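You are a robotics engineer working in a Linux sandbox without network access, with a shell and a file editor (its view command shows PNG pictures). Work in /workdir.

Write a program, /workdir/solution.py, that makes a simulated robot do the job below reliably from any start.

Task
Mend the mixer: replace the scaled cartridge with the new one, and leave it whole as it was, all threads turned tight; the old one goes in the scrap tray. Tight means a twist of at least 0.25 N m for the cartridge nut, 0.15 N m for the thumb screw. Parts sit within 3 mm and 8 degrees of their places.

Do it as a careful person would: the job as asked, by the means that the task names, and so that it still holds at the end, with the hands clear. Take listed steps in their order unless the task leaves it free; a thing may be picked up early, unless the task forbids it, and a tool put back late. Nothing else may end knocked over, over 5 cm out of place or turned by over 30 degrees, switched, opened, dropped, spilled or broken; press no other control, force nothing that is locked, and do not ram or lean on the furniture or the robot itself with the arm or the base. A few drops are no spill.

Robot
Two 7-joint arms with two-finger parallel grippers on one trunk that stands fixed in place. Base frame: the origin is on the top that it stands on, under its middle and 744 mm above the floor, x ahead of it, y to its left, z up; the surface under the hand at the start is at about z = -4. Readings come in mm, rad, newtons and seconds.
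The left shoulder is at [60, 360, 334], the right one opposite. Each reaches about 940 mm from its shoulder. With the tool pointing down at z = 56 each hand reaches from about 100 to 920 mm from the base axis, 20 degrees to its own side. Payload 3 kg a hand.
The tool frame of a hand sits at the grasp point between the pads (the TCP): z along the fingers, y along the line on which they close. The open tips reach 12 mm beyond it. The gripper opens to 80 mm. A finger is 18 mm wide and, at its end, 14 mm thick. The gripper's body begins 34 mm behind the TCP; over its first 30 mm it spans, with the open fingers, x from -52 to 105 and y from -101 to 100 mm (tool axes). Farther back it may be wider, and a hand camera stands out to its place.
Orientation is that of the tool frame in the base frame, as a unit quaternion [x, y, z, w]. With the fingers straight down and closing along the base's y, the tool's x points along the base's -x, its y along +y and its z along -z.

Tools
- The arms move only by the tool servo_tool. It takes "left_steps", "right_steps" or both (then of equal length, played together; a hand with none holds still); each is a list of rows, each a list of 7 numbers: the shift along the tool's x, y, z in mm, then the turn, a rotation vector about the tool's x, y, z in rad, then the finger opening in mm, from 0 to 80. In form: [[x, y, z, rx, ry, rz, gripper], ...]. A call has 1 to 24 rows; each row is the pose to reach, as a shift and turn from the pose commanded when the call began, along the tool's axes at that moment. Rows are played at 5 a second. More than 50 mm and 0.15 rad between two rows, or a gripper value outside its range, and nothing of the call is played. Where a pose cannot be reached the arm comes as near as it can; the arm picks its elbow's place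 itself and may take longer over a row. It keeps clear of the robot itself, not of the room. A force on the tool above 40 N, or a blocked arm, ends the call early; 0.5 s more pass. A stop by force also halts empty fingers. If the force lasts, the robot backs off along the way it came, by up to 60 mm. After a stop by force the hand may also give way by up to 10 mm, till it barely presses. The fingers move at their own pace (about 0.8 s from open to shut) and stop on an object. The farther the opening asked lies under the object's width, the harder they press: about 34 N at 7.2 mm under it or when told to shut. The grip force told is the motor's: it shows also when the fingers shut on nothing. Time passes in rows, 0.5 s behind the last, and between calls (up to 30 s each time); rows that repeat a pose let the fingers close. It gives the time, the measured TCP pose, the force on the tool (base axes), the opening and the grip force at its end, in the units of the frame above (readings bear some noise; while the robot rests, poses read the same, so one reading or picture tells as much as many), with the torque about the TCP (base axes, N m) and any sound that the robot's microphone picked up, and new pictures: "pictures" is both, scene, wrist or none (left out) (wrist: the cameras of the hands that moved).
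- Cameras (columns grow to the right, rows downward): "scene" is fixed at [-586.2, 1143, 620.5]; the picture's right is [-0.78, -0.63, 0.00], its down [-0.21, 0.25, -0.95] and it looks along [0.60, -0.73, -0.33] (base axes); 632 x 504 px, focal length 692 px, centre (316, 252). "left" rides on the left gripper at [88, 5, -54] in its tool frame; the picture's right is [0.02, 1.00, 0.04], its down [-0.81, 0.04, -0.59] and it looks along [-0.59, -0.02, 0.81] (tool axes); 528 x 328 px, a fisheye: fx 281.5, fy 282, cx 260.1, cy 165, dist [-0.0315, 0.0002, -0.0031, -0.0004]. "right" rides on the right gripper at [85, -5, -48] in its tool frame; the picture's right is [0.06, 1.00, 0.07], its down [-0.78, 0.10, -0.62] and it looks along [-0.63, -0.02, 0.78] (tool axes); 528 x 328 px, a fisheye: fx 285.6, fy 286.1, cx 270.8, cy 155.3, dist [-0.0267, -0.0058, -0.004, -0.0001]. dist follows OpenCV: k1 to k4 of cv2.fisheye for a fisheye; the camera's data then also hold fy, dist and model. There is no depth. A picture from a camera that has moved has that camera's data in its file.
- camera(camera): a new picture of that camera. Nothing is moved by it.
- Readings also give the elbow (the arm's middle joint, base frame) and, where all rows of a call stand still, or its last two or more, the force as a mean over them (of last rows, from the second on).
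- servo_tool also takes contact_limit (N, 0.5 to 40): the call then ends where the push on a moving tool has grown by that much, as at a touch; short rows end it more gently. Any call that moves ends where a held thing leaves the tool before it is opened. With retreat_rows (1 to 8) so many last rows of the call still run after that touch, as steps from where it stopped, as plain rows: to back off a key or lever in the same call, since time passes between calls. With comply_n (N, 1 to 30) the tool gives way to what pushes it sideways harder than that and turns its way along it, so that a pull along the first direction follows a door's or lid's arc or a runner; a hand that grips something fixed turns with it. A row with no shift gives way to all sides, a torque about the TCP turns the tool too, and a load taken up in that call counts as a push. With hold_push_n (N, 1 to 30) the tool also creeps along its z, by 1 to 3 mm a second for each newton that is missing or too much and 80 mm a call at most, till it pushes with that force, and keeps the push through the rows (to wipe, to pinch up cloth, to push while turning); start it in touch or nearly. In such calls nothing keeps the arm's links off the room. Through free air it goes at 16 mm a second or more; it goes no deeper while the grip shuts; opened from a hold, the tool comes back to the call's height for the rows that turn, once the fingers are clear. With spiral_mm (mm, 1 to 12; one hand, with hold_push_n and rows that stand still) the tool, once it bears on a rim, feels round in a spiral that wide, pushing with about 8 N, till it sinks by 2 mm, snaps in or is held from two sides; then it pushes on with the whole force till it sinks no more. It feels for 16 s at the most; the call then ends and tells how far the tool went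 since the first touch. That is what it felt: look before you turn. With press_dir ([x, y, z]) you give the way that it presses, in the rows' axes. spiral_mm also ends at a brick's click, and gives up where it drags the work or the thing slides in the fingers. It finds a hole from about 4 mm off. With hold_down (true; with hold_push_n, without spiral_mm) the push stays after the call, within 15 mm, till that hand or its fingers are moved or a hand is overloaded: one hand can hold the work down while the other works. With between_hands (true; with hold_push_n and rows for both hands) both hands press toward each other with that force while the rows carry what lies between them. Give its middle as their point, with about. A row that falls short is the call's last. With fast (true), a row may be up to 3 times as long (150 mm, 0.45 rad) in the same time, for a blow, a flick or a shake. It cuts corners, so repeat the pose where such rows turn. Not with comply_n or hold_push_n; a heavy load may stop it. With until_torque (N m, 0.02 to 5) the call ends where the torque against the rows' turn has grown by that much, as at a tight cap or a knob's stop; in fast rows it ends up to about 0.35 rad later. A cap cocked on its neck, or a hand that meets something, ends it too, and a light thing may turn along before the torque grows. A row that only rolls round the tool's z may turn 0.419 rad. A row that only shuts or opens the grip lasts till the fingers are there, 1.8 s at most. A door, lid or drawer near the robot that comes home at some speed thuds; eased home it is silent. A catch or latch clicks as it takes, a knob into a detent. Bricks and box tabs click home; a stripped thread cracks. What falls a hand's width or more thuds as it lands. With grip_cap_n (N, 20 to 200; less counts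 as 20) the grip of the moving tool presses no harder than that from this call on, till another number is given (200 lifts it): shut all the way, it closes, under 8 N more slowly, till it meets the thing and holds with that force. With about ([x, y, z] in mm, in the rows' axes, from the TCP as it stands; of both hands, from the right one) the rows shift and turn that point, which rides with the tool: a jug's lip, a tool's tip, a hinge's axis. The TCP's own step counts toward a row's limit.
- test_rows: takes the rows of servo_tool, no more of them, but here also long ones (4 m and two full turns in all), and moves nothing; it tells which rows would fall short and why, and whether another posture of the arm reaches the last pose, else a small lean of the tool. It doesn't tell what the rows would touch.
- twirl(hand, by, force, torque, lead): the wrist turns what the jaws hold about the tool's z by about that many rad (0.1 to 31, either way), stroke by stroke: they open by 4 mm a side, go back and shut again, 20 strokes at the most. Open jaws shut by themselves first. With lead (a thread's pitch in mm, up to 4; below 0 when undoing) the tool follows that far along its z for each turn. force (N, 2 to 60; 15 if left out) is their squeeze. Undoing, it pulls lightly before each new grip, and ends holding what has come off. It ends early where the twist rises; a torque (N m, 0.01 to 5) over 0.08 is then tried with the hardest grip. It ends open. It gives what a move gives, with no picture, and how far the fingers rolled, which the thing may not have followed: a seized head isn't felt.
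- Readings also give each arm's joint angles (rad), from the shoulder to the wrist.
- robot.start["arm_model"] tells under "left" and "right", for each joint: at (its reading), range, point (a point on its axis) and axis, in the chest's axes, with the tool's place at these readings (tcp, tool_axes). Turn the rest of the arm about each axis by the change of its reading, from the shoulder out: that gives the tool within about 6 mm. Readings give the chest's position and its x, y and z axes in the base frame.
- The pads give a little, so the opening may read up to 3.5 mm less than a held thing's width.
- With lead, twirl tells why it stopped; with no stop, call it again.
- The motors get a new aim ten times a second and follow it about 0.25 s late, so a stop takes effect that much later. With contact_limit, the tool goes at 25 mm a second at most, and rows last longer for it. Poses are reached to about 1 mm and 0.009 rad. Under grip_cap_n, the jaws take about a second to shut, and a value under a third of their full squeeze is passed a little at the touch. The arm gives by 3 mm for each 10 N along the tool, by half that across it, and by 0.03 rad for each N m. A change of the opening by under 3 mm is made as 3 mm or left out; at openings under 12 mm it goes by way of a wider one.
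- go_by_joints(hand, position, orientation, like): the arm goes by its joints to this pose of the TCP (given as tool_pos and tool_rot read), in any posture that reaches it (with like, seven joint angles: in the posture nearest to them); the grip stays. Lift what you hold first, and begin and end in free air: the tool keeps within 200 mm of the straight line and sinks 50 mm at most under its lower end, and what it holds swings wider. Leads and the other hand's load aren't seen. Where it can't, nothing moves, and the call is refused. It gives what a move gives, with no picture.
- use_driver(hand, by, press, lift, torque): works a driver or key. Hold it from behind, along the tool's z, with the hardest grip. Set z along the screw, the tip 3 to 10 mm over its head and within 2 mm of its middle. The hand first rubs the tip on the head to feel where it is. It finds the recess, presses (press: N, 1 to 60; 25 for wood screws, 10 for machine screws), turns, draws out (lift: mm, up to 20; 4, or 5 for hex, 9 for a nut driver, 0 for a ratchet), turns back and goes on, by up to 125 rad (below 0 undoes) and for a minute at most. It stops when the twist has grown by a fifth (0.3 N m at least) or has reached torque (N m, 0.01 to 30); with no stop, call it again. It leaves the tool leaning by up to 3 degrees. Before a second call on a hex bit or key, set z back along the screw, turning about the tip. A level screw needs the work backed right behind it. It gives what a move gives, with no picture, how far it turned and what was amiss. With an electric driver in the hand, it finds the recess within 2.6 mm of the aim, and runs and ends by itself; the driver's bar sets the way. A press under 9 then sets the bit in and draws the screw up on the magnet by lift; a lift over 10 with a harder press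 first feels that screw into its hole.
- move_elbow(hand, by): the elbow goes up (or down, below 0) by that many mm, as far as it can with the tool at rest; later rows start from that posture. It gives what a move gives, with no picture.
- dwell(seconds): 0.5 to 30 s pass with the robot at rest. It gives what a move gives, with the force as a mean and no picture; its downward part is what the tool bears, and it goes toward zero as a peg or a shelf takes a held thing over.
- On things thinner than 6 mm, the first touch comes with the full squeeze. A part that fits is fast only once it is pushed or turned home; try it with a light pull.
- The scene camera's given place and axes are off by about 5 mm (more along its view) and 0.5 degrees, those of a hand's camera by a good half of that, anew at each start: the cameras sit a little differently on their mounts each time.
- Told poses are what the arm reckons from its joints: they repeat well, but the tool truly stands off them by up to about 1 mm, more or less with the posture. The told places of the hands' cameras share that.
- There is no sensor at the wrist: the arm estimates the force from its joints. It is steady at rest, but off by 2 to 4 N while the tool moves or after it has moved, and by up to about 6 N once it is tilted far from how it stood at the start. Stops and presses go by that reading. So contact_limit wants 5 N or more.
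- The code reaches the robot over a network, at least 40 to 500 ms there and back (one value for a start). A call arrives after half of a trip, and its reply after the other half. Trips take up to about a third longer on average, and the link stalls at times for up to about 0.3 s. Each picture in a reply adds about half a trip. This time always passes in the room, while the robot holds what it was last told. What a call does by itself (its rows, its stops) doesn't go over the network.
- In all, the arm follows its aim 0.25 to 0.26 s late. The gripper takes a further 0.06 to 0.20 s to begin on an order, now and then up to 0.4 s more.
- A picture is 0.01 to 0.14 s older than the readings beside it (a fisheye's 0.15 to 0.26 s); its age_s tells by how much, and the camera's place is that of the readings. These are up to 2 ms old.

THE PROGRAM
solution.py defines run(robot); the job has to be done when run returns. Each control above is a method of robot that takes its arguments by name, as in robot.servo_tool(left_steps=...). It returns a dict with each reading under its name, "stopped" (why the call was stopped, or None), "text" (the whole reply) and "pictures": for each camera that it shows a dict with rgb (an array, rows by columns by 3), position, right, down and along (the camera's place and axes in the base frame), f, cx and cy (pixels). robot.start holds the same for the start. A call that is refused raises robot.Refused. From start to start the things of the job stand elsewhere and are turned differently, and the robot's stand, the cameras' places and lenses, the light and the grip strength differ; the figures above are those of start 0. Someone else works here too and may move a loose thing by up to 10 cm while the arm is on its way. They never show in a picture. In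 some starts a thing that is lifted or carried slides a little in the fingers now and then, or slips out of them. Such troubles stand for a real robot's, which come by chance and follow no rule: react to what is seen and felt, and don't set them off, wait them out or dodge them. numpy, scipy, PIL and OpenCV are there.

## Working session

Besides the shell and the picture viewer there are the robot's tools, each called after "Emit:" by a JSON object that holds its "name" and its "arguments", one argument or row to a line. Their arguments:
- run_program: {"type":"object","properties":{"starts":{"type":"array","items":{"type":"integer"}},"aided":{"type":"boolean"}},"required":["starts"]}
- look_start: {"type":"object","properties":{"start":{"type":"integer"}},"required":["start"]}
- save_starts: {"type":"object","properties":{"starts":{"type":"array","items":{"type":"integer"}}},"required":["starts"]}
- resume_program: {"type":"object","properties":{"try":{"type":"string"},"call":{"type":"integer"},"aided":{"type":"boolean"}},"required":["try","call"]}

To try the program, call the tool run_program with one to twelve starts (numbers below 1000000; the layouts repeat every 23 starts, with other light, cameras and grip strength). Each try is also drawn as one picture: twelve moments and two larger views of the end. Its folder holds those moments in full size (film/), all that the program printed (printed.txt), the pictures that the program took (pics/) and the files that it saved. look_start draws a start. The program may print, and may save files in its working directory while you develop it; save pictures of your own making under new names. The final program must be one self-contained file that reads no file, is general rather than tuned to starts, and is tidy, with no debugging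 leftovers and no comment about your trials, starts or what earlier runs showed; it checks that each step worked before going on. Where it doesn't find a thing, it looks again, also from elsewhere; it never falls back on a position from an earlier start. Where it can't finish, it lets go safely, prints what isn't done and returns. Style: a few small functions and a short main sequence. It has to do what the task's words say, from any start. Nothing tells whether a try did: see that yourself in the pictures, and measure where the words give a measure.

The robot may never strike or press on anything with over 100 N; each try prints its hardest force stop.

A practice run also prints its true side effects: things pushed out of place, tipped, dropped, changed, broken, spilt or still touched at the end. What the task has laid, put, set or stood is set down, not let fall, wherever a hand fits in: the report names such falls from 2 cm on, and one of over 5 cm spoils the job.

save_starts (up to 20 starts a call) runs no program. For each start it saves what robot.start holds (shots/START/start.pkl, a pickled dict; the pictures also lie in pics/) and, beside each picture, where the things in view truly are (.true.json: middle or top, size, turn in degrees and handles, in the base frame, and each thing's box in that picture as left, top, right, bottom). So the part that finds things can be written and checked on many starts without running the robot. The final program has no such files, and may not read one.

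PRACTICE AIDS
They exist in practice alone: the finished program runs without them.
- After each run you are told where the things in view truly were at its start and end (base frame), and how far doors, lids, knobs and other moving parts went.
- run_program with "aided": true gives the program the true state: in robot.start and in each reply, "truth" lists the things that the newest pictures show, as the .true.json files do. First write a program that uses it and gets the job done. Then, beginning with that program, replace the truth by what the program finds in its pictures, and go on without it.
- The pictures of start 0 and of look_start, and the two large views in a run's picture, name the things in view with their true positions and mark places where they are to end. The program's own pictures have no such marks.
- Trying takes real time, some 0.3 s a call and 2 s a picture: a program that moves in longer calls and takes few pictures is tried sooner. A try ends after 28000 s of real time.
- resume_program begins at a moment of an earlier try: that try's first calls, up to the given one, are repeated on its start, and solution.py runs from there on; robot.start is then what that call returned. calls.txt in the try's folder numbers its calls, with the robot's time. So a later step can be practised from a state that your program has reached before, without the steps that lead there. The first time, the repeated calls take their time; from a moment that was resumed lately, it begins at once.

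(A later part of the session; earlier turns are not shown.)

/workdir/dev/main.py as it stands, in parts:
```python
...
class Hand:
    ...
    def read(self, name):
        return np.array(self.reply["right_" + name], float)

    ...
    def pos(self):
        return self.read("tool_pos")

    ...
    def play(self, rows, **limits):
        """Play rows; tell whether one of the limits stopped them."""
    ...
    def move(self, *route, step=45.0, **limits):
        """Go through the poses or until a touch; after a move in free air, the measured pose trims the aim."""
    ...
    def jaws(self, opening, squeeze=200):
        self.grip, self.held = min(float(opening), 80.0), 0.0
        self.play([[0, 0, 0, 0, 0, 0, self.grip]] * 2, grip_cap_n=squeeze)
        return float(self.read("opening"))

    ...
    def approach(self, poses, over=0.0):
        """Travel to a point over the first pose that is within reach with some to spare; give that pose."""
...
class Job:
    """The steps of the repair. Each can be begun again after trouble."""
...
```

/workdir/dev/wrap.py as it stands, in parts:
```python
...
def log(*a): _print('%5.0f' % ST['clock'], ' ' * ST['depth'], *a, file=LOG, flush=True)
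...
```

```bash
    if isinstance(v, np.ndarray) and v.ndim == 1 and len(v) < 8: return '[' + ' '.join('%.1f' % x if abs(x) > 7 else '%.2f' % x for x in v) + ']'
    if isinstance(v, np.ndarray) and v.ndim == 2: return '<%d at %s way %.0f>' % (len(v), fmt(v.mean(0)), np.degrees(thin_end(v)))
    if isinstance(v, (list, tuple, np.ndarray)): return '(' + ', '.join(fmt(x) for x in v) + ')' if len(v) < 6 and not (len(v) > 1 and isinstance(v[0], list)) else '<%d>' % len(v)
    return str(v)[:60]
class Spy:
    def __init__(s, r): s.r, s.start, s.Refused = r, r.start, r.Refused
    def __getattr__(s, name):
        def call(**k):
            fake = INJECT(k) if INJECT and name == 'servo_tool' else None
            ST['calls'] += 1
            r = getattr(s.r, name)(**k)
            if fake:
                ST['calls'] += 1; r = dict(s.r.servo_tool(right_steps=[[0] * 7] * 2)); r['stopped'] = 'INJECTED: the held thing left the tool'
                ST['calls'] += 1; s.r.servo_tool(right_steps=[[0] * 7])
            ST['clock'] = r.get('clock', ST['clock'])
            if name == 'test_rows':
                ST['tests'] += 1; ST['last_test'] = r['text']
                if VERBOSE: log('test', len(k['right_steps']), fmt(ST['trial']), r['text'][:200].replace('right hand would fall short:', ''))
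                return r
            extra = [l[:150] for l in r['text'].split('\n') if not l.startswith(('left', 'right', 'chest', 'clock', 'head ', 'stops so', 'hardest', 'stopped', 'picture')) and l.strip()]
            if r['stopped'] and 'asked' not in r['stopped']: log('STOP', r['stopped'][:120])
            if extra and name != 'camera': log('NOTE', extra)
            if 'right_elbow' in r and (r['right_elbow'][1] < ST.get('ey', -440) - 5 or (abs(r['right_joint angles'][2]) > ST.get('q3', 1.2) + 0.1)):
                ST['ey'] = min(r['right_elbow'][1], ST.get('ey', -440)); ST['q3'] = max(ST.get('q3', 1.2), abs(r['right_joint angles'][2])); log('ELBOW', r['right_elbow'], r['right_joint angles'])
            if 'right_wrist_torque' in r: ST['tz'] = (ST.get('tz', (0, 0))[1], r['right_wrist_torque'][2])
            if name == 'camera' and 'hand' in ST:
                pic = dict(r['pictures']['right']); pic['truth'] = r.get('truth'); ST['n'] += 1
                ST['truth'] = {t['name']: t for t in pic['truth'] or []}; ST.setdefault('all', {}).update(ST['truth'])
                pic.update(tool_p=ST['hand'].pos, tool_R=ST['hand'].axes, mount_error=ST['job'].bench.mount_error.copy())
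                pickle.dump(pic, open('p%03d_%s.pkl' % (ST['n'], ST['tag']), 'wb'))
            return r
        return call
def true(part, key='truth'):
    return next((t for n, t in ST.get(key, {}).items() if part.name in n), None)
def tell(job, part, what):
    if not ST['aided']: return
    tag, ST['tag'] = ST['tag'], what; job.hand.robot.camera(camera='right'); t = true(part); h = job.hand; ST['tag'] = tag
    if t: log('TRUE', what, part.name, t['centre'], 'yaw', t['yaw'], 'tilt', t['tilt'], t['foot_top_z'], 'rel', fmt(h.axes.T @ (t['centre'] - h.pos)), fmt(h.pose), 'p%d' % ST['n'])
def dump(job, name):
    d = {k: v for k, v in job.bench.__dict__.items() if k != 'hand'}
    d['places'] = {p.name: v for p, v in d['places'].items()}
    if 'pictures' in d: d['pictures'] = [{k: v for k, v in p.items() if k != 'log'} for p in d['pictures']]; d.pop('floor')
    j = {k: ({p.name for p in v} if isinstance(v, set) else v) for k, v in job.__dict__.items() if k not in ('hand', 'bench')}
    pickle.dump(dict(bench=d, job=j, travel=job.hand.travel, calls=ST['calls'], k=ST['k'], n=ST['n']), open(name, 'wb'))
def restore(job, s):
    b = job.bench; b.__dict__.update(s['bench']); job.hand.travel = s['travel']
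    P = {p.name: p for p in (SCREW, HANDLE, SHROUD, RING, NUT, OLD, NEW)}
    job.__dict__.update({k: ({P[n] for n in v} if isinstance(v, set) else v) for k, v in s['job'].items()})
    b.places = {P[n]: v for n, v in b.places.items()}
    for p in b.pictures: p['log'] = np.log(cv2.GaussianBlur(np.float32(p["rgb"]), (0, 0), 0.8) + 8)
    b.floor = Map(b.pictures[0], HUB, -4.0, 500, 4)
def spy(owner, name, after=None, quiet=False, before=None):
    f = owner.get(name) if isinstance(owner, dict) else getattr(owner, name, None)
    if f is None: return
    def g(*a, **k):
        args = ', '.join(fmt(x) for x in a if not isinstance(x, (Hand, Bench, Job)))
        if before: before(*a)
        if not quiet: log(name, args)
        ST['depth'] += 1; n = ST['tests']
        try: out = f(*a, **k)
        except Trouble as e:
            if not getattr(e, 'told', 0): log('TROUBLE in', name, str(e)[:80], fmt(ST['hand'].pose), 'open', ST['hand'].read('opening'), 'call', ST['calls'], ST.get('last_test', '')[28:130] if 'no way' in str(e) else ''); e.told = 1
            raise
        finally: ST['depth'] -= 1
        if out is not None and (name != 'approach' or ST['tests'] - n > 1): log(name if quiet else ' ', '->', fmt(out), 'tests %d' % (ST['tests'] - n) if name == 'approach' else 'p%d' % ST['n'] if 'match' in name else '')
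        if after: after(out, *a)
        return out
    g.__name__ = name
    if isinstance(owner, dict): owner[name] = g
    else: setattr(owner, name, g)
def after_find(out, bench, part, *a):
    t = true(SCREW if part is HANDLE else part)
    if t: log('  TRUE', t['centre'], 'yaw', (true(part) or t)['yaw'], 'tilt', t['tilt'], 'err', fmt(out[0] - t['centre'][:2]) if out else None)
def before_search(bench, part, *a): ST['all'] = {}; ST['tag'] = 'search'; dump(ST['job'], 'search%03d_%s.st' % (ST['n'], part.name.replace(' ', '-')))
def after_search(out, bench, part, *a):
    ST['tag'] = 'again'
    for p in [part] + [SCREW] * (part is HANDLE):
        t = true(p, 'all')
        log('  TRUE FELL', p.name, *([t['centre'], 'yaw', t['yaw'], 'tilt', t['tilt'], t['foot_top_z']] if t else ['unseen']))
def after_measure(out, job, *a):
    b = job.bench; log('MEASURED', fmt(b.axis), 'table %.1f scale %.3f lever %.1f' % (b.table, b.scale, np.degrees(b.lever) - 270), 'mount', fmt(b.mount_error), 'tray', fmt(b.tray))
def after_release(out, job, *a):
    if ST.get('step') == 'tighten': log('twist %.2f yaw %.2f z %.1f grip %.0f' % (ST['tz'][0] - ST['tz'][1], job.hand.pose[3], job.hand.pos[2], ST.get('ff', 0)))
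def after_shut(out, job, *a): ST['ff'] = job.hand.read('finger_force')
_attempt = Job.attempt
def attempt(job, step, part):
    ST['k'] += 1
    if RESUME and ST['k'] < RESUME['k'] or ST['k'] > LAST: return True
    if RESUME and ST['k'] == RESUME['k']: restore(job, RESUME)
    ST.update(step=step.__name__, part=part, tag=part.name.split()[0 if 'cartridge' == part.name.split()[-1] else -1])
    dump(job, 'step%02d.st' % ST['k']); log('STEP', ST['k'], step.__name__, part.name, 'call', ST['calls'])
    ok = _attempt(job, step, part); tell(job, part, 'done')
    return ok
Job.attempt = attempt
spy(Job, 'measure', after_measure, quiet=True); spy(Job, 'fetch', quiet=True); spy(Job, 'feel', quiet=True); spy(Job, 'touch', quiet=True)
for n in ('recover', 'stand_up', 'tip_over', 'relocate'): spy(Job, n)
for n in ('unscrew', 'take_off', 'scrap', 'refit', 'tighten', 'straddle'): spy(Job, n, quiet=True)
spy(Job, 'lift', lambda out, job, *a: tell(job, ST['part'], 'held'), quiet=True)
spy(Job, 'set_down', lambda out, job, part, *a: ST['step'] != 'take_off' and tell(job, part, 'set'), quiet=True)
spy(Job, 'release', after_release, quiet=True); spy(Job, 'shut_on', after_shut, quiet=True)
spy(Bench, 'find', after_find); spy(Bench, 'find_tray', quiet=True); spy(Bench, 'search', after_search, before=before_search); spy(Hand, 'lower', quiet=True); spy(Hand, 'approach', quiet=True)
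for n in ('round_match', 'bar_angle'): spy(globals(), n, quiet=True)
_init, _run, _reach, _park = Job.__init__, run, Hand.reachable, park_left_arm
def init(self, robot): _init(self, robot); ST['hand'], ST['job'] = self.hand, self
def reach(self, poses): ST['trial'] = poses[-1]; return _reach(self, poses)
Job.__init__, Hand.reachable = init, reach
def park_left_arm(robot):
    if not RESUME: _park(robot)
def run(robot):
    ST['aided'] = 'truth' in robot.start or bool(RESUME)
    if RESUME: ST['calls'] = RESUME['calls']
    try: _run(Spy(robot)); log('END')
    except Exception as e: log('CRASH', traceback.format_exc())
    _print('\n' * 1500)
E
cat > dev/res.py <<'E'
# usage: res.py RUN STEP [extra files...] -> solution.py ; prints call
import sys,pickle,base64,zlib
raw=open(f'/workdir/runs/{sys.argv[1]}/step{int(sys.argv[2]):02d}.st','rb').read()
s=open('/workdir/dev/main.py').read()+open('/workdir/dev/wrap.py').read()
s+='\nRESUME = pickle.loads(zlib.decompress(base64.b64decode(%r)))\n'%base64.b64encode(zlib.compress(raw))
for f in sys.argv[3:]: s+= open(f).read() if f.endswith('.py') else '\n'+f+'\n'
open('/workdir/solution.py','w').write(s)
print('call',pickle.loads(raw)['calls'])
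E
cat > dev/sum.sh <<'E'
for d in /workdir/runs/$1_*; do echo "== $(basename $d) $(grep -h MEASURED $d/log.txt | cut -c17-70) last: $(grep STEP $d/log.txt | tail -1 | cut -c8-50) | $(tail -1 $d/log.txt | cut -c1-40)"; grep -hE "TROUBLE|CRASH|Error|FELL|Not done|leant|ELBOW|STOP" $d/log.txt | cut -c1-${W:-200} | head -${N:-8}; done
E
cat dev/main.py dev/wrap.py > solution.py; python3 -c "import ast;ast.parse(open('solution.py').read())"; python3 -m pyflakes dev/main.py 2>&1 | head; wc -l dev/main.py
```

```text
python3.13: No module named pyflakes
725 dev/main.py
```

Emit:
{"name": "run_program", "arguments": {
  "starts": [139,143,74,115,119,122,125,121,124,128,131,136],
  "aided": true
}}

```text
start 139: the program ran to its end; ended at 1105 s after 617 calls; force stops 2, the hardest at 43 N; side effects: none; picture: runs/024_start139/film.png
truly, at the start (base frame, mm): new cartridge middle [163.0, 251.0, 35.0], turned 145.0 degrees; mixer handle middle [133.0, 119.0, 131.0], turned -97.0 degrees; tap shroud middle [164.0, 116.0, 110.0], turned -97.0 degrees; thumb screw middle [164.0, 116.0, 141.0], turned -140.0 degrees; scrap top [177.0, -104.0, -2.0], turned -95.0 degrees; leaflet middle [494.0, 370.0, 118.0], turned -109.0 degrees; screw rest middle [204.0, 420.0, 4.0], turned -144.0 degrees
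truly, at the end (base frame, mm): new cartridge middle [165.0, 116.0, 96.0], turned 83.0 degrees; mixer handle middle [133.0, 120.0, 132.0], turned -98.0 degrees; tap shroud middle [164.0, 115.0, 111.0], turned -99.0 degrees; thumb screw middle [164.0, 116.0, 141.0], turned 11.0 degrees; scaled cartridge middle [176.0, -106.0, 39.0], turned -74.0 degrees; scrap top [177.0, -104.0, -2.0], turned -95.0 degrees; scrap tray middle [177.0, -104.0, 9.0], turned -95.0 degrees

start 143: the program ran to its end; ended at 505 s after 320 calls; force stops 0; side effects: none; picture: runs/024_start143/film.png
truly, at the start (base frame, mm): new cartridge middle [361.0, 203.0, 42.0], turned 14.0 degrees; mixer handle middle [107.0, 164.0, 149.0], turned -91.0 degrees; tap shroud middle [142.0, 164.0, 124.0], turned -91.0 degrees; thumb screw middle [142.0, 164.0, 159.0], turned 67.0 degrees; scrap top [136.0, -66.0, 1.0], turned -86.0 degrees; leaflet middle [387.0, 529.0, 128.0], turned -93.0 degrees; screw rest middle [130.0, 507.0, 7.0], turned -58.0 degrees
truly, at the end (base frame, mm): new cartridge middle [361.0, 200.0, 42.0], turned 14.0 degrees; limiter ring middle [432.0, 48.0, 2.0], turned -94.0 degrees; mixer handle middle [288.0, 42.0, 7.0], turned -92.0 degrees; tap shroud middle [309.0, -64.0, 9.0], turned -91.0 degrees; thumb screw middle [324.0, 41.0, 17.0], turned -86.0 degrees; scaled cartridge middle [135.0, -68.0, 46.0], turned -91.0 degrees; scrap top [136.0, -66.0, 1.0], turned -86.0 degrees; scrap tray middle [136.0, -66.0, 12.0], turned -86.0 degrees; screw rest middle [130.0, 507.0, 7.0], turned -58.0 degrees

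start 74: the program ran to its end; ended at 1009 s after 590 calls; force stops 0; side effects: none; picture: runs/024_start74/film.png
truly, at the start (base frame, mm): new cartridge middle [361.0, 203.0, 42.0], turned 14.0 degrees; mixer handle middle [107.0, 164.0, 149.0], turned -91.0 degrees; tap shroud middle [142.0, 164.0, 124.0], turned -91.0 degrees; thumb screw middle [142.0, 164.0, 159.0], turned 67.0 degrees; scrap top [136.0, -66.0, 1.0], turned -86.0 degrees; leaflet middle [387.0, 529.0, 128.0], turned -93.0 degrees; screw rest middle [130.0, 507.0, 7.0], turned -58.0 degrees
truly, at the end (base frame, mm): new cartridge middle [142.0, 164.0, 109.0], turned 89.0 degrees; mixer handle middle [107.0, 165.0, 149.0], turned -91.0 degrees; tap shroud middle [142.0, 163.0, 126.0], turned -91.0 degrees; thumb screw middle [142.0, 164.0, 159.0], turned 1.0 degrees; scaled cartridge middle [138.0, -67.0, 46.0], turned -65.0 degrees; scrap top [136.0, -66.0, 1.0], turned -86.0 degrees; scrap tray middle [136.0, -66.0, 12.0], turned -86.0 degrees

start 115: the program ran to its end; ended at 642 s after 637 calls; force stops 1, the hardest at 40 N; side effects: mt new is still touched; picture: runs/024_start115/film.png
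truly, at the start (base frame, mm): new cartridge middle [28.0, 95.0, 38.0], turned 131.0 degrees; mixer handle middle [108.0, 166.0, 138.0], turned -93.0 degrees; tap shroud middle [140.0, 164.0, 115.0], turned -93.0 degrees; scrap top [162.0, -64.0, 0.0], turned -108.0 degrees; leaflet middle [363.0, 435.0, 120.0], turned -81.0 degrees; screw rest middle [201.0, 397.0, 6.0], turned -104.0 degrees
truly, at the end (base frame, mm): new cartridge middle [27.0, 94.0, 73.0], turned 131.0 degrees; mixer handle middle [287.0, 66.0, 6.0], turned -93.0 degrees; tap shroud middle [324.0, -44.0, 8.0], turned -93.0 degrees; scaled cartridge middle [162.0, -66.0, 42.0], turned -93.0 degrees; scrap top [162.0, -64.0, 0.0], turned -108.0 degrees; scrap tray middle [162.0, -64.0, 12.0], turned -108.0 degrees; screw rest middle [201.0, 397.0, 6.0], turned -104.0 degrees

start 119: the program ran to its end; ended at 1103 s after 623 calls; force stops 0; side effects: none; picture: runs/024_start119/film.png
truly, at the start (base frame, mm): new cartridge middle [210.0, 326.0, 35.0], turned -53.0 degrees; mixer handle middle [115.0, 209.0, 139.0], turned -85.0 degrees; tap shroud middle [149.0, 212.0, 116.0], turned -85.0 degrees; thumb screw middle [149.0, 212.0, 150.0], turned 82.0 degrees; scrap top [188.0, 10.0, -5.0], turned -92.0 degrees; leaflet middle [433.0, 516.0, 123.0], turned -78.0 degrees; screw rest middle [137.0, 461.0, 1.0], turned 123.0 degrees
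truly, at the end (base frame, mm): new cartridge middle [149.0, 213.0, 100.0], turned -86.0 degrees; mixer handle middle [114.0, 210.0, 140.0], turned -86.0 degrees; tap shroud middle [149.0, 212.0, 117.0], turned -85.0 degrees; thumb screw middle [149.0, 212.0, 149.0], turned 78.0 degrees; scaled cartridge middle [189.0, 5.0, 39.0], turned -73.0 degrees; scrap top [188.0, 10.0, -5.0], turned -92.0 degrees; scrap tray middle [188.0, 10.0, 7.0], turned -92.0 degrees

start 122: the program ran to its end; ended at 927 s after 590 calls; force stops 0; side effects: none; picture: runs/024_start122/film.png
truly, at the start (base frame, mm): new cartridge middle [26.0, 201.0, 40.0], turned 26.0 degrees; mixer handle middle [132.0, 98.0, 150.0], turned -104.0 degrees; tap shroud middle [167.0, 90.0, 125.0], turned -104.0 degrees; thumb screw middle [167.0, 90.0, 160.0], turned 38.0 degrees; scrap top [145.0, -144.0, -2.0], turned -104.0 degrees; leaflet middle [483.0, 373.0, 135.0], turned -91.0 degrees; screw rest middle [293.0, 388.0, 5.0], turned 69.0 degrees
truly, at the end (base frame, mm): new cartridge middle [167.0, 90.0, 109.0], turned 76.0 degrees; mixer handle middle [132.0, 99.0, 150.0], turned -104.0 degrees; tap shroud middle [167.0, 90.0, 126.0], turned -103.0 degrees; thumb screw middle [167.0, 90.0, 160.0], turned -116.0 degrees; scaled cartridge middle [145.0, -148.0, 44.0], turned -34.0 degrees; scrap top [145.0, -144.0, -2.0], turned -104.0 degrees; scrap tray middle [145.0, -144.0, 10.0], turned -104.0 degrees

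start 125: the program ran to its end; ended at 897 s after 588 calls; force stops 0; side effects: none; picture: runs/024_start125/film.png
truly, at the start (base frame, mm): new cartridge middle [172.0, 165.0, 41.0], turned 127.0 degrees; mixer handle middle [156.0, -1.0, 146.0], turned -91.0 degrees; tap shroud middle [191.0, -2.0, 123.0], turned -91.0 degrees; scrap top [227.0, -224.0, 0.0], turned -105.0 degrees; leaflet middle [532.0, 179.0, 121.0], turned -87.0 degrees; scrap tray middle [227.0, -224.0, 10.0], turned -105.0 degrees
truly, at the end (base frame, mm): mixer handle middle [156.0, -1.0, 148.0], turned -91.0 degrees; tap shroud middle [190.0, -2.0, 124.0], turned -91.0 degrees; thumb screw middle [191.0, -2.0, 157.0], turned 16.0 degrees; scaled cartridge middle [228.0, -225.0, 44.0], turned -103.0 degrees; scrap tray middle [227.0, -224.0, 10.0], turned -105.0 degrees

start 121: the program ran to its end; ended at 956 s after 905 calls; force stops 0; side effects: none; picture: runs/024_start121/film.png
truly, at the start (base frame, mm): new cartridge middle [238.0, 345.0, 40.0], turned -42.0 degrees; mixer handle middle [167.0, 172.0, 149.0], turned -99.0 degrees; tap shroud middle [202.0, 166.0, 124.0], turned -99.0 degrees; thumb screw middle [202.0, 166.0, 159.0], turned 2.0 degrees; scrap top [195.0, -67.0, -2.0], turned -90.0 degrees; leaflet middle [442.0, 346.0, 118.0], turned -99.0 degrees; screw rest middle [227.0, 427.0, 5.0], turned -72.0 degrees
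truly, at the end (base frame, mm): new cartridge middle [202.0, 167.0, 108.0], turned -99.0 degrees; mixer handle middle [167.0, 173.0, 149.0], turned -99.0 degrees; tap shroud middle [202.0, 167.0, 125.0], turned -100.0 degrees; thumb screw middle [202.0, 166.0, 159.0], turned 73.0 degrees; scaled cartridge middle [195.0, -71.0, 44.0], turned -87.0 degrees; scrap top [195.0, -67.0, -2.0], turned -90.0 degrees; scrap tray middle [195.0, -67.0, 8.0], turned -90.0 degrees

start 124: the program ran to its end; ended at 889 s after 617 calls; force stops 4, the hardest at 50 N; side effects: none; picture: runs/024_start124/film.png
truly, at the start (base frame, mm): new cartridge middle [149.0, 230.0, 36.0], turned -137.0 degrees; mixer handle middle [141.0, 92.0, 131.0], turned -90.0 degrees; tap shroud middle [173.0, 92.0, 110.0], turned -90.0 degrees; thumb screw middle [173.0, 92.0, 142.0], turned 39.0 degrees; scrap top [203.0, -118.0, -1.0], turned -103.0 degrees; leaflet middle [420.0, 367.0, 117.0], turned -109.0 degrees; screw rest middle [207.0, 318.0, 19.0], turned 164.0 degrees
truly, at the end (base frame, mm): new cartridge middle [173.0, 92.0, 96.0], turned 90.0 degrees; mixer handle middle [141.0, 93.0, 133.0], turned -91.0 degrees; tap shroud middle [173.0, 92.0, 112.0], turned -91.0 degrees; thumb screw middle [173.0, 92.0, 141.0], turned -51.0 degrees; scaled cartridge middle [204.0, -117.0, 39.0], turned -67.0 degrees; scrap top [203.0, -118.0, -1.0], turned -103.0 degrees; scrap tray middle [203.0, -118.0, 10.0], turned -103.0 degrees

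start 128: the program ran to its end; ended at 547 s after 411 calls; force stops 4, the hardest at 52 N; side effects: none; picture: runs/024_start128/film.png
truly, at the start (base frame, mm): new cartridge middle [132.0, 188.0, 37.0], turned 134.0 degrees; mixer handle middle [144.0, -2.0, 134.0], turned -96.0 degrees; tap shroud middle [176.0, -5.0, 112.0], turned -96.0 degrees; thumb screw middle [176.0, -5.0, 144.0], turned 103.0 degrees; scrap top [183.0, -233.0, 0.0], turned -105.0 degrees; leaflet middle [461.0, 359.0, 130.0], turned -90.0 degrees; screw rest middle [245.0, 320.0, 6.0], turned -52.0 degrees
truly, at the end (base frame, mm): new cartridge middle [175.0, -5.0, 99.0], turned 84.0 degrees; mixer handle middle [333.0, -38.0, 6.0], turned -96.0 degrees; tap shroud middle [332.0, -149.0, 8.0], turned -96.0 degrees; thumb screw middle [365.0, -41.0, 14.0], turned -158.0 degrees; scaled cartridge middle [183.0, -235.0, 41.0], turned -50.0 degrees; scrap top [183.0, -233.0, 0.0], turned -105.0 degrees; scrap tray middle [183.0, -233.0, 11.0], turned -105.0 degrees; screw rest middle [245.0, 320.0, 6.0], turned -52.0 degrees

start 131: the program ran to its end; ended at 502 s after 294 calls; force stops 0; side effects: none; picture: runs/024_start131/film.png
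truly, at the start (base frame, mm): new cartridge middle [96.0, 155.0, 37.0], turned 40.0 degrees; mixer handle middle [142.0, 102.0, 146.0], turned -104.0 degrees; tap shroud middle [177.0, 93.0, 122.0], turned -104.0 degrees; thumb screw middle [177.0, 93.0, 159.0], turned -84.0 degrees; scrap top [126.0, -152.0, -5.0], turned -124.0 degrees; leaflet middle [524.0, 403.0, 121.0], turned -108.0 degrees
truly, at the end (base frame, mm): new cartridge middle [93.0, 157.0, 37.0], turned 42.0 degrees; limiter ring middle [328.0, -76.0, -4.0], turned -127.0 degrees; mixer handle middle [146.0, 248.0, 2.0], turned 2.0 degrees; cartridge nut middle [177.0, 93.0, 116.0], turned -10.0 degrees; tap shroud middle [370.0, 25.0, 4.0], turned -105.0 degrees; thumb screw middle [207.0, 295.0, 5.0], turned -117.0 degrees; scaled cartridge middle [177.0, 93.0, 106.0], turned -104.0 degrees; scrap top [126.0, -152.0, -5.0], turned -124.0 degrees; scrap tray middle [126.0, -152.0, 5.0], turned -124.0 degrees; screw rest middle [217.0, 347.0, 2.0], turned -65.0 degrees

start 136: the program ran to its end; ended at 983 s after 570 calls; force stops 3, the hardest at 51 N; side effects: none; picture: runs/024_start136/film.png
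truly, at the start (base frame, mm): new cartridge middle [194.0, 188.0, 34.0], turned 58.0 degrees; mixer handle middle [100.0, 149.0, 130.0], turned -86.0 degrees; tap shroud middle [131.0, 151.0, 108.0], turned -86.0 degrees; thumb screw middle [131.0, 151.0, 138.0], turned -86.0 degrees; scrap top [174.0, -83.0, -2.0], turned -83.0 degrees; leaflet middle [320.0, 477.0, 127.0], turned -89.0 degrees
truly, at the end (base frame, mm): new cartridge middle [132.0, 151.0, 94.0], turned 94.0 degrees; mixer handle middle [100.0, 149.0, 130.0], turned -87.0 degrees; tap shroud middle [131.0, 151.0, 109.0], turned -85.0 degrees; thumb screw middle [131.0, 151.0, 138.0], turned 74.0 degrees; scaled cartridge middle [175.0, -85.0, 38.0], turned -96.0 degrees; scrap tray middle [174.0, -83.0, 9.0], turned -83.0 degrees
```

```bash
cd /workdir; bash dev/sum.sh 024
```

```text
== 024_start115 [140.5 164.4] table -3.8 scale 0.971 lever -93.0 mount last: STEP 9 refit new cartridge call 266 |   610  END
   43     STOP stopped in row 10 (right hand): the force on the tool passed its limit at 40 N (the readings are from after the stop); t
  489     ELBOW [221.0, -271.1, 604.1] [0.042, 0.546, 1.567, 2.48, -0.785, 0.834, -0.07]
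  504    TROUBLE in approach no way to reach it [27.4 94.2 108.7 2.29 0.00] open 8.7 call 296  row 2, 3 (row 2: the arm would meet the robot's body; short by 30.0 mm and 0.0 rad; another posture o
  507     TROUBLE in approach no way to reach it [27.4 94.2 108.7 2.29 0.00] open 8.7 call 378  row 2, 3, 4, 5, 6, 7, 8, 9, 10, 11, 12, 13, 14, 15, 16, 17, 18 (row 2: the arm would meet the robot's
  539     TROUBLE in approach no way to reach it [27.4 94.2 108.7 2.29 0.00] open 8.7 call 382  row 2, 3 (row 2: the arm would meet the robot's body; short by 30.0 mm and 0.0 rad; another posture o
  541     TROUBLE in approach no way to reach it [27.4 94.2 108.7 2.29 0.00] open 8.7 call 464  row 2, 3, 4, 5, 6, 7, 8, 9, 10, 11, 12, 13, 14, 15, 16, 17, 18 (row 2: the arm would meet the robot's
  573     TROUBLE in approach no way to reach it [27.4 94.2 108.7 2.29 0.00] open 8.7 call 468  row 2, 3 (row 2: the arm would meet the robot's body; short by 30.0 mm and 0.0 rad; another posture o
  576     TROUBLE in approach no way to reach it [27.4 94.2 108.7 2.29 0.00] open 8.7 call 550  row 2, 3, 4, 5, 6, 7, 8, 9, 10, 11, 12, 13, 14, 15, 16, 17, 18 (row 2: the arm would meet the robot's
== 024_start119 [149.0 211.9] table -8.6 scale 1.021 lever -85.5 mount last: STEP 16 scrap scaled cartridge call 617 |  1101  END
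  483     TROUBLE in approach no way to reach it [250.0 288.1 139.0 -0.80 0.50] open 79.9 call 266 
  538      ELBOW [221.1, -459.1, 599.9] [-1.0, 0.545, 1.477, 2.393, -0.295, 0.705, -1.311]
== 024_start121 [202.4 167.1] table -4.6 scale 1.059 lever -99.0 mount last: STEP 16 scrap scaled cartridge call 899 |   956  END
  413     TROUBLE in approach no way to reach it [278.2 304.2 260.3 -0.80 0.50] open 79.9 call 319  row 4, 5, 6, 7, 8, 9, 10, 11, 12 (row 4: the arm would meet the other arm; short by 18.0 mm and 0.10
== 024_start122 [167.2 89.4] table -5.7 scale 1.070 lever -103.5 mount last: STEP 16 scrap scaled cartridge call 583 |   926  END
  402     TROUBLE in approach no way to reach it [68.1 184.3 138.1 -0.40 0.50] open 79.2 call 264  row 15, 16, 17, 18, 19, 20, 21, 22 (row 15: the arm would meet the other arm; short by 6.0 mm and 0.2
== 024_start124 [172.8 91.8] table -4.6 scale 0.948 lever -90.5 mount  last: STEP 16 scrap scaled cartridge call 610 |   889  END
  329     STOP stopped in row 19 (right hand): the force on the tool passed its limit at 40 N (the readings are from after the stop); t
  360     STOP stopped in row 18 (right hand): the force on the tool passed its limit at 50 N (the readings are from after the stop); t
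  360     STOP stopped in row 1 (right hand): the force on the tool passed its limit at 45 N (the readings are from after the stop); th
  361     STOP stopped in row 1 (right hand): the force on the tool passed its limit at 49 N (the readings are from after the stop); th
  380     TROUBLE in approach no way to reach it [185.2 184.1 134.2 -0.80 0.50] open 80.0 call 272  row 14, 15, 16, 17 (row 14: the arm would meet the other arm; short by 6.0 mm and 0.489 rad; no clea
== 024_start125 [190.7 -1.91] table -3.6 scale 1.042 lever -91.0 mount last: STEP 16 scrap scaled cartridge call 582 |   896  END
== 024_start128 [175.0 -4.28] table -2.6 scale 0.947 lever -95.5 mount last: STEP 10 refit cartridge nut call 286 |   547  END
   37     STOP stopped in row 9 (right hand): the force on the tool passed its limit at 40 N (the readings are from after the stop); th
   38     STOP stopped in row 2 (right hand): the force on the tool passed its limit at 40 N (the readings are from after the stop); th
   58     STOP stopped in row 15 (right hand): the force on the tool passed its limit at 40 N (the readings are from after the stop); t
  443      TROUBLE in shut_on the fingers did not find the part [436.2 -120.1 19.8 2.00 0.00] open 0.0 call 300 
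  475      TRUE FELL cartridge nut [464.0, -55.0, 5.0] yaw -7.0 tilt 0 [-4.0, 14.0]
  492       TROUBLE in approach no way to reach it [171.4 4.80 130.8 0.40 0.50] open 54.9 call 350 
  497      STOP stopped in row 3 (right hand): the force on the tool passed its limit at 52 N (the readings are from after the stop); th
  497      TROUBLE in approach stopped in row 3 (right hand): the force on the tool passed its limit at 52 N (t [171.2 5.10 103.5 0.40 0.50] open 80.0 call 355 
== 024_start131 [176.4 92.9] table -9.1 scale 1.078 lever -104.5 mount last: STEP 8 scrap scaled cartridge call 244 |   501  END
  206     STOP stopped in row 4 (right hand): the held thing left the tool; the commanded pose is now the measured one
  206     TROUBLE in approach the held thing left the tool [193.9 86.4 215.3 2.39 -0.00] open 20.1 call 123 
  227     TRUE FELL handle [117.0, 105.0, 115.0] yaw -104.0 tilt 41 [68.0, 161.0]
  227     TRUE FELL thumb screw [137.0, 100.0, 146.0] yaw 25.0 tilt 41 [124.0, 167.0]
  384    STOP stopped in row 9 (right hand): the held thing left the tool; the commanded pose is now the measured one
  384    TROUBLE in lift the held thing left the tool [176.4 93.1 192.5 2.00 0.00] open 20.1 call 225 
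  407     TRUE FELL cartridge nut [177.0, 93.0, 116.0] yaw -10.0 tilt 0 [106.0, 126.0]
  429     TROUBLE in shut_on the fingers did not find the part [176.4 92.9 125.8 2.60 -0.65] open 40.3 call 256 
== 024_start136 [130.8 150.9] table -6.3 scale 0.933 lever -86.0 mount last: STEP 16 scrap scaled cartridge call 563 |   982  END
   47     STOP stopped in row 11 (right hand): the force on the tool passed its limit at 40 N (the readings are from after the stop); t
  393     STOP stopped in row 19 (right hand): the force on the tool passed its limit at 40 N (the readings are from after the stop); t
  728     STOP stopped in row 14 (right hand): the force on the tool passed its limit at 51 N (the readings are from after the stop); t
== 024_start139 [164.4 115.7] table -5.2 scale 0.947 lever -96.5 mount last: STEP 16 scrap scaled cartridge call 610 |  1103  END
  267     STOP stopped in row 1 (right hand): the held thing left the tool; the commanded pose is now the measured one
  267     TROUBLE in lower the held thing left the tool [335.1 -60.1 53.4 2.00 -0.00] open 22.8 call 151 
  292     TRUE FELL shroud [332.0, -49.0, 6.0] yaw -100.0 tilt 0 [-6.0, 17.0]
  460     ELBOW [-96.0, -278.0, 609.1] [-0.01, -0.572, 1.36, 2.99, 1.454, 0.785, -2.388]
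  464     STOP stopped in row 18 (right hand): the force on the tool passed its limit at 40 N (the readings are from after the stop); t
  464     ELBOW [-54.1, -228.0, 610.0] [-0.375, -0.466, 1.745, 2.929, 1.632, 0.67, -2.562]
  465     STOP stopped in row 2 (right hand): the force on the tool passed its limit at 43 N (the readings are from after the stop); th
  492     TROUBLE in approach no way to reach it [198.5 219.2 130.3 -0.80 0.50] open 79.6 call 287  row 8, 9, 10, 11, 12, 13 (row 8: the arm would meet the other arm; short by 8.0 mm and 0.052 rad; no
== 024_start143 [142.5 163.7] table -2.7 scale 1.044 lever -90.5 mount last: STEP 9 refit new cartridge call 259 |   505  END
  436     STOP stopped in row 5 (right hand): the held thing left the tool; the commanded pose is now the measured one
  436     TROUBLE in lift the held thing left the tool [361.6 203.1 115.3 0.24 -0.00] open 0.0 call 277 
  456     TRUE FELL new cartridge [361.0, 200.0, 42.0] yaw 14.0 tilt 0 [-3.0, 87.0]
  473   TROUBLE in refit it is not in its place [142.5 163.7 195.4 2.00 0.00] open 0.0 call 300 
  488   TROUBLE in refit it is not in its place [142.5 163.7 195.4 2.00 0.00] open 0.0 call 309 
  503   TROUBLE in refit it is not in its place [142.5 163.7 195.4 2.00 0.00] open 0.0 call 318 
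  505  PRINT Not done: refit new cartridge, refit cartridge nut, tighten cartridge nut, refit limiter ring, refit shroud, refit handle, tighten thumb screw, scrap scaled cartridge
== 024_start74 [142.7 163.9] table -2.2 scale 1.045 lever -90.5 mount last: STEP 16 scrap scaled cartridge call 584 |  1008  END
  409    TROUBLE in lift the held thing left the tool [142.5 164.0 199.7 2.00 0.00] open 9.4 call 243 
  431     TRUE FELL scaled cartridge [142.0, 163.0, 134.0] yaw -65.0 tilt 0 [89.0, 179.0]
  448     TROUBLE in straddle the fingers met something [143.5 164.8 139.9 2.00 0.00] open 43.9 call 271 
  478     ELBOW [-52.1, -445.1, 629.1] [0.92, -0.66, 0.471, 2.962, 0.386, 0.822, -0.965]
```

```bash
cd /workdir; sed -n '/STEP 8/,/STEP 10/p' runs/024_start124/log.txt | cut -c1-210; echo ======; sed -n '/STEP 10/,$p' runs/024_start128/log.txt | cut -c1-210; echo =====;  sed -n '/STEP 3/,/STEP 5/p' runs/024_start131/log.txt | cut -c1-210; echo; grep -B4 -A3 "51 N" runs/024_start136/log.txt | cut -c1-200; grep -h twist runs/024*/log.txt | awk '$3>0.12{printf "%s/%s ",$3,$9}'; echo; grep -h "feel ->" runs/024*/log.txt | awk '{printf "%s ",$4}'
```

```text
  333  STEP 8 scrap scaled cartridge call 228
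  338   find_tray -> [204.0 -118.0] 
  351   TRUE held scaled cartridge [173.0, 92.0, 161.0] yaw -90.0 tilt 0 [120.0, 202.0] rel [4.40 -0.51 19.5] [172.8 91.8 181.1 2.00 -0.23] p18
  356    approach -> [204.0 -118.0 55.3 2.40 -0.23] tests 4
  360     STOP stopped in row 18 (right hand): the force on the tool passed its limit at 50 N (the readings are from after the stop); t
  360     STOP stopped in row 1 (right hand): the force on the tool passed its limit at 45 N (the readings are from after the stop); th
  360    lower -> 4.14 
  361     STOP stopped in row 1 (right hand): the force on the tool passed its limit at 49 N (the readings are from after the stop); th
  363   TRUE set scaled cartridge [204.0, -117.0, 39.0] yaw -67.0 tilt 0 [-1.0, 80.0] rel [15.8 -1.36 68.1] [204.1 -117.7 108.5 2.40 -0.23] p19
  370   find_tray -> [204.0 -118.0] 
  370  TRUE done scaled cartridge [204.0, -117.0, 39.0] yaw -67.0 tilt 0 [-1.0, 80.0] rel [-90.3 3.44 268.5] [226.5 -71.2 317.3 1.20 0.50] p21
  370  STEP 9 refit new cartridge call 260
  370    find new cartridge, [152.0 224.0], 76.90
  380     round_match -> (0.35, [150.0 230.0]) p22
  380      -> ([148.6 230.1], {}) 
  380      TRUE [149.0, 230.0, 36.0] yaw -137.0 tilt 0 err [-0.38 0.12]
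  380    bar_angle -> 0.76 
  380     TROUBLE in approach no way to reach it [185.2 184.1 134.2 -0.80 0.50] open 80.0 call 272  row 14, 15, 16, 17 (row 14: the arm would meet the other arm; short by 6.0 mm and 0.489 rad; no clear
  391      approach -> [148.6 230.1 55.3 2.40 -0.35] tests 10
  396    TRUE held new cartridge [148.0, 230.0, 70.0] yaw -137.0 tilt 0 [29.0, 111.0] rel [6.60 0.02 18.8] [148.6 230.1 90.3 2.40 -0.35] p23
  408     lower -> -0.06 
  412    TRUE set new cartridge [476.0, -92.0, 36.0] yaw -160.0 tilt 0 [-5.0, 76.0] rel [24.1 -0.35 65.4] [476.5 -92.0 105.2 2.00 -0.35] p24
  412    find new cartridge, [476.0 -92.0], 76.90
  418     round_match -> (0.66, [476.0 -93.0]) p25
  418      -> ([476.1 -92.0], {}) 
  418      TRUE [476.0, -92.0, 36.0] yaw -160.0 tilt 0 err [0.12 0.00]
  418    bar_angle -> 0.34 
  432    TRUE held new cartridge [476.0, -92.0, 71.0] yaw -161.0 tilt 0 [30.0, 112.0] rel [0.33 -0.06 35.4] [476.1 -92.0 106.4 3.48 0.00] p26
  450   lower -> -0.05 
  463    lower -> -0.08 
  464   feel -> -0.08 
  464  TRUE done new cartridge [173.0, 92.0, 96.0] yaw 90.0 tilt 0 [55.0, 137.0] rel [-0.53 -1.21 82.9] [172.8 91.8 179.1 2.00 0.00] p27
  464  STEP 10 refit cartridge nut call 331
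======
  424  STEP 10 refit cartridge nut call 286
  424    find cartridge nut, [436.0 -120.0], 15.40
  431     round_match -> (1.14, [437.0 -120.0]) p26
  431      -> ([436.2 -120.1], {}) 
  431      TRUE [436.0, -121.0, 5.0] yaw -8.0 tilt 0 err [0.25 0.88]
  443      TROUBLE in shut_on the fingers did not find the part [436.2 -120.1 19.8 2.00 0.00] open 0.0 call 300 
  443  PRINT refit cartridge nut: the fingers did not find the part
  443  recover cartridge nut
  444    find cartridge nut, [436.2 -120.1], 15.40
  451     round_match -> (-0.00, [376.2 -180.1]) p27
  454     round_match -> (-0.00, [376.2 -180.1]) p28
  459     round_match -> (-0.00, [376.2 -180.1]) p29
  459      TRUE [464.0, -55.0, 5.0] yaw -7.0 tilt 0 err None
  459    search cartridge nut
  475      -> <1108 at [122.2 -21.3] way 172> 
  475      TRUE FELL cartridge nut [464.0, -55.0, 5.0] yaw -7.0 tilt 0 [-4.0, 14.0]
  475    find cartridge nut, [122.2 -21.3], 15.40
  481     round_match -> (-0.00, [62.2 -81.3]) p33
  485     round_match -> (-0.00, [62.2 -81.3]) p34
  489     round_match -> (-0.00, [62.2 -81.3]) p35
  492       TROUBLE in approach no way to reach it [171.4 4.80 130.8 0.40 0.50] open 54.9 call 350 
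  492  PRINT refit cartridge nut: no way to reach it
  492  recover cartridge nut
  493    find cartridge nut, [122.2 -21.3], 15.40
  497      STOP stopped in row 3 (right hand): the force on the tool passed its limit at 52 N (the readings are from after the stop); th
  497      TROUBLE in approach stopped in row 3 (right hand): the force on the tool passed its limit at 52 N (t [171.2 5.10 103.5 0.40 0.50] open 80.0 call 355 
  497  PRINT refit cartridge nut: stopped in row 3 (right hand): the force on the tool passed its limit at 52 N (the readings are from after the stop); the commanded pose is now the measured one
  497  recover cartridge nut
  498    find cartridge nut, [122.2 -21.3], 15.40
  502     round_match -> (-0.00, [62.2 -81.3]) p36
  506     round_match -> (-0.00, [62.2 -81.3]) p37
  511     round_match -> (-0.00, [62.2 -81.3]) p38
  511    search cartridge nut
  529      -> <1100 at [122.4 -21.4] way 172> 
  529      TRUE FELL cartridge nut [464.0, -55.0, 5.0] yaw -7.0 tilt 0 [-4.0, 14.0]
  529    find cartridge nut, [122.4 -21.4], 15.40
  536     round_match -> (-0.00, [62.4 -81.4]) p42
  540     round_match -> (-0.00, [62.4 -81.4]) p43
  544     round_match -> (-0.00, [62.4 -81.4]) p44
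  546       TROUBLE in approach no way to reach it [171.5 4.71 130.8 0.40 0.50] open 54.9 call 409 
  546  PRINT refit cartridge nut: no way to reach it
  546  recover cartridge nut
  547  PRINT Not done: refit cartridge nut, tighten cartridge nut, refit limiter ring, refit shroud, refit handle, tighten thumb screw, scrap scaled cartridge
  547  END
=====
  190  STEP 3 take_off handle call 112
  203   TRUE held handle [142.0, 102.0, 176.0] yaw -104.0 tilt 4 [162.0, 191.0] rel [-31.1 16.9 4.71] [176.4 92.9 180.3 2.39 0.00] p8
  206     STOP stopped in row 4 (right hand): the held thing left the tool; the commanded pose is now the measured one
  206     TROUBLE in approach the held thing left the tool [193.9 86.4 215.3 2.39 -0.00] open 20.1 call 123 
  206  PRINT take_off handle: the held thing left the tool
  206  recover handle
  207   search handle
  227     -> <1867 at [84.4 129.0] way -19> 
  227     TRUE FELL handle [117.0, 105.0, 115.0] yaw -104.0 tilt 41 [68.0, 161.0]
  227     TRUE FELL thumb screw [137.0, 100.0, 146.0] yaw 25.0 tilt 41 [124.0, 167.0]
  227  TRUE done handle [117.0, 105.0, 115.0] yaw -104.0 tilt 41 [68.0, 161.0] rel [-8.4 -60.8 300.5] [253.3 166.6 381.9 0.00 0.50] p12
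  227  STEP 4 take_off shroud call 140
  242     NOTE ['heard: pop']
  244   TRUE held shroud [178.0, 94.0, 179.0] yaw -105.0 tilt 0 [166.0, 192.0] rel [-0.54 -1.42 2.82] [176.4 92.9 181.4 2.00 0.00] p13
  257    lower -> 0.36 
  261  TRUE done shroud [370.0, 25.0, 4.0] yaw -105.0 tilt 0 [-9.0, 17.0] rel [-0.64 -1.35 52.3] [369.3 24.4 56.5 2.00 -0.00] p14
  261  STEP 5 take_off limiter ring call 157

  690      -> ([424.1 39.9], {}) 
  690      TRUE [425.0, 40.0, -2.0] yaw -86.0 tilt 0 err [-0.88 -0.12]
  707    TRUE held limiter ring [424.0, 39.0, 33.0] yaw -86.0 tilt 0 [29.0, 37.0] rel [0.73 -0.42 8.8] [424.1 39.9 41.8 2.00 0.00] p30
  718   lower -> -0.10 
  728     STOP stopped in row 14 (right hand): the force on the tool passed its limit at 51 N (the readings are from after the stop); t
  730    lower -> 0.23 
  731   feel -> 0.23 
  731  TRUE done limiter ring [132.0, 152.0, 111.0] yaw -85.0 tilt 0 [107.0, 115.0] rel [-0.66 -1.61 45.7] [130.8 150.9 157.0 2.00 0.00] p31
0.29/44 0.60/43 0.16/44 0.29/44 0.35/44 0.31/37 0.47/37 0.26/37 0.17/37 0.41/38 0.17/30 0.45/30 0.22/30 0.44/30 0.20/30 0.21/30 0.65/45 0.33/45 0.19/45 0.23/45 0.24/38 0.39/38 0.26/38 0.33/38 0.28/38 0.33/38 0.24/46 0.38/45 0.41/46 0.24/46 0.29/46 0.55/48 0.50/48 0.26/48 0.25/48 0.42/38 0.43/38 0.43/38 0.22/38 
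0.29 3.88 0.08 -0.10 0.91 1.19 -0.40 0.81 5.78 0.28 0.15 1.10 2.01 -0.10 0.71 4.79 0.09 0.06 0.96 1.76 -0.50 -0.08 4.43 -0.37 -0.50 0.52 0.78 -1.10 0.19 5.20 -0.40 -0.48 0.73 1.48 -0.70 0.71 0.84 3.82 0.02 0.23 1.12 1.37 0.00 0.21 3.10 -0.20 -0.43 0.70 0.97 -0.80 -14.87 -15.27 -14.97 0.64 4.01 0.11 0.21 0.92 1.51 -0.50 
```

```bash
cd /workdir; cat > dev/x1.py <<'E'

def _run(robot):
    job = Job(robot); h = job.hand
    h.approach([[400, -100, 30, 2.0, 0]]); h.jaws(0)
    rng = np.random.default_rng(0)
    for step in (1, 1.5, 2, 2.6, 3.5, 5):
      for k in range(6):
        h.move([400, -100, 20 + rng.uniform(0, 4), 2.0, 0], step=8)
        h.play([[0, 0, step * (i + 1), 0, 0, 0, 0] for i in range(24)], contact_limit=8)
        log(step, h.pos[2], h.read('ft_force')[2], h.reply['stopped'][:150], [l for l in h.reply['text'].split('\n') if l.startswith(('stops so', 'hardest'))])
E
cat dev/main.py dev/wrap.py dev/x1.py > solution.py
```

```text
(no output)
```

Emit:
{"name": "run_program", "arguments": {
  "starts": [128],
  "aided": true
}}

```text
start 128: the program ran to its end; ended at 131 s after 77 calls; force stops 5, the hardest at 40 N; side effects: none; picture: runs/025_start128/film.png
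truly, at the start (base frame, mm): new cartridge middle [132.0, 188.0, 37.0], turned 134.0 degrees; mixer handle middle [144.0, -2.0, 134.0], turned -96.0 degrees; tap shroud middle [176.0, -5.0, 112.0], turned -96.0 degrees; thumb screw middle [176.0, -5.0, 144.0], turned 103.0 degrees; scrap top [183.0, -233.0, 0.0], turned -105.0 degrees; leaflet middle [461.0, 359.0, 130.0], turned -90.0 degrees; screw rest middle [245.0, 320.0, 6.0], turned -52.0 degrees
truly, at the end (base frame, mm): new cartridge middle [132.0, 188.0, 37.0], turned 134.0 degrees; mixer handle middle [144.0, -2.0, 134.0], turned -96.0 degrees; tap shroud middle [176.0, -5.0, 112.0], turned -96.0 degrees; thumb screw middle [176.0, -5.0, 144.0], turned 103.0 degrees; scrap tray middle [183.0, -233.0, 11.0], turned -105.0 degrees; leaflet middle [461.0, 359.0, 130.0], turned -90.0 degrees; screw rest middle [245.0, 320.0, 6.0], turned -52.0 degrees
```

```bash
cd /workdir; grep -v STOP runs/025_start128/log.txt | sed 's/(the readings are from after the stop)//; s/; the commanded[^[]*//; s/(right hand): //' | cut -c1-200
```

```text
   13  1 9.0 0.9 stopped in row 18 the force on the tool changed by as much as was asked[]
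   18  1 9.2 0.4 stopped in row 14 the force on the tool changed by as much as was asked[]
   22  1 9.1 0.6 stopped in row 14 the force on the tool changed by as much as was asked[]
   27  1 9.2 1.2 stopped in row 14 the force on the tool changed by as much as was asked[]
   32  1 9.1 0.6 stopped in row 18 the force on the tool changed by as much as was asked[]
   37  1 9.2 2.0 stopped in row 18 the force on the tool changed by as much as was asked[]
   41  1.5 8.9 1.5 stopped in row 10 the force on the tool passed its limit at 40 N ['stops so far: 1, the hardest at 40 N']
   45  1.5 9.1 1.2 stopped in row 11 the force on the tool passed its limit at 40 N ['stops so far: 2, the hardest at 40 N']
   48  1.5 9.3 0.8 stopped in row 10 the force on the tool changed by as much as was asked['stops so far: 2, the hardest at 40 N']
   52  1.5 9.3 0.4 stopped in row 12 the force on the tool changed by as much as was asked['stops so far: 2, the hardest at 40 N']
   56  1.5 9.5 1.5 stopped in row 11 the force on the tool changed by as much as was asked['stops so far: 2, the hardest at 40 N']
   60  1.5 9.1 1.2 stopped in row 10 the force on the tool changed by as much as was asked['stops so far: 2, the hardest at 40 N']
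   64  2 9.3 2.0 stopped in row 10 the force on the tool changed by as much as was asked['stops so far: 2, the hardest at 40 N']
   67  2 8.9 1.9 stopped in row 8 the force on the tool changed by as much as was asked['stops so far: 2, the hardest at 40 N']
   70  2 9.2 1.4 stopped in row 9 the force on the tool changed by as much as was asked['stops so far: 2, the hardest at 40 N']
   74  2 9.0 0.8 stopped in row 9 the force on the tool changed by as much as was asked['stops so far: 2, the hardest at 40 N']
   77  2 9.2 1.8 stopped in row 10 the force on the tool changed by as much as was asked['stops so far: 2, the hardest at 40 N']
   81  2 9.1 1.9 stopped in row 9 the force on the tool changed by as much as was asked['stops so far: 2, the hardest at 40 N']
   84  2.6 9.3 1.3 stopped in row 7 the force on the tool changed by as much as was asked['stops so far: 2, the hardest at 40 N']
   87  2.6 9.1 3.3 stopped in row 7 the force on the tool changed by as much as was asked['stops so far: 2, the hardest at 40 N']
   90  2.6 9.2 1.6 stopped in row 7 the force on the tool changed by as much as was asked['stops so far: 2, the hardest at 40 N']
   93  2.6 9.4 2.0 stopped in row 6 the force on the tool changed by as much as was asked['stops so far: 2, the hardest at 40 N']
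   96  2.6 9.0 1.4 stopped in row 7 the force on the tool changed by as much as was asked['stops so far: 2, the hardest at 40 N']
   99  2.6 9.2 0.7 stopped in row 7 the force on the tool changed by as much as was asked['stops so far: 2, the hardest at 40 N']
  102  3.5 9.2 1.5 stopped in row 6 the force on the tool changed by as much as was asked['stops so far: 2, the hardest at 40 N']
  104  3.5 9.2 1.0 stopped in row 6 the force on the tool changed by as much as was asked['stops so far: 2, the hardest at 40 N']
  108  3.5 9.1 0.8 stopped in row 6 the force on the tool changed by as much as was asked['stops so far: 2, the hardest at 40 N']
  110  3.5 9.1 0.7 stopped in row 6 the force on the tool passed its limit at 40 N ['stops so far: 3, the hardest at 40 N']
  113  3.5 9.0 0.9 stopped in row 6 the force on the tool changed by as much as was asked['stops so far: 3, the hardest at 40 N']
  116  3.5 9.2 2.6 stopped in row 6 the force on the tool changed by as much as was asked['stops so far: 3, the hardest at 40 N']
  118  5 9.3 1.2 stopped in row 5 the force on the tool passed its limit at 40 N ['stops so far: 4, the hardest at 40 N']
  121  5 9.1 0.3 stopped in row 4 the force on the tool passed its limit at 40 N ['stops so far: 5, the hardest at 40 N']
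  123  5 9.2 -0.1 stopped in row 4 the force on the tool changed by as much as was asked['stops so far: 5, the hardest at 40 N']
  126  5 9.1 0.2 stopped in row 5 the force on the tool changed by as much as was asked['stops so far: 5, the hardest at 40 N']
  129  5 9.2 1.3 stopped in row 4 the force on the tool changed by as much as was asked['stops so far: 5, the hardest at 40 N']
  131  5 9.2 1.0 stopped in row 4 the force on the tool changed by as much as was asked['stops so far: 5, the hardest at 40 N']
  131  END
```

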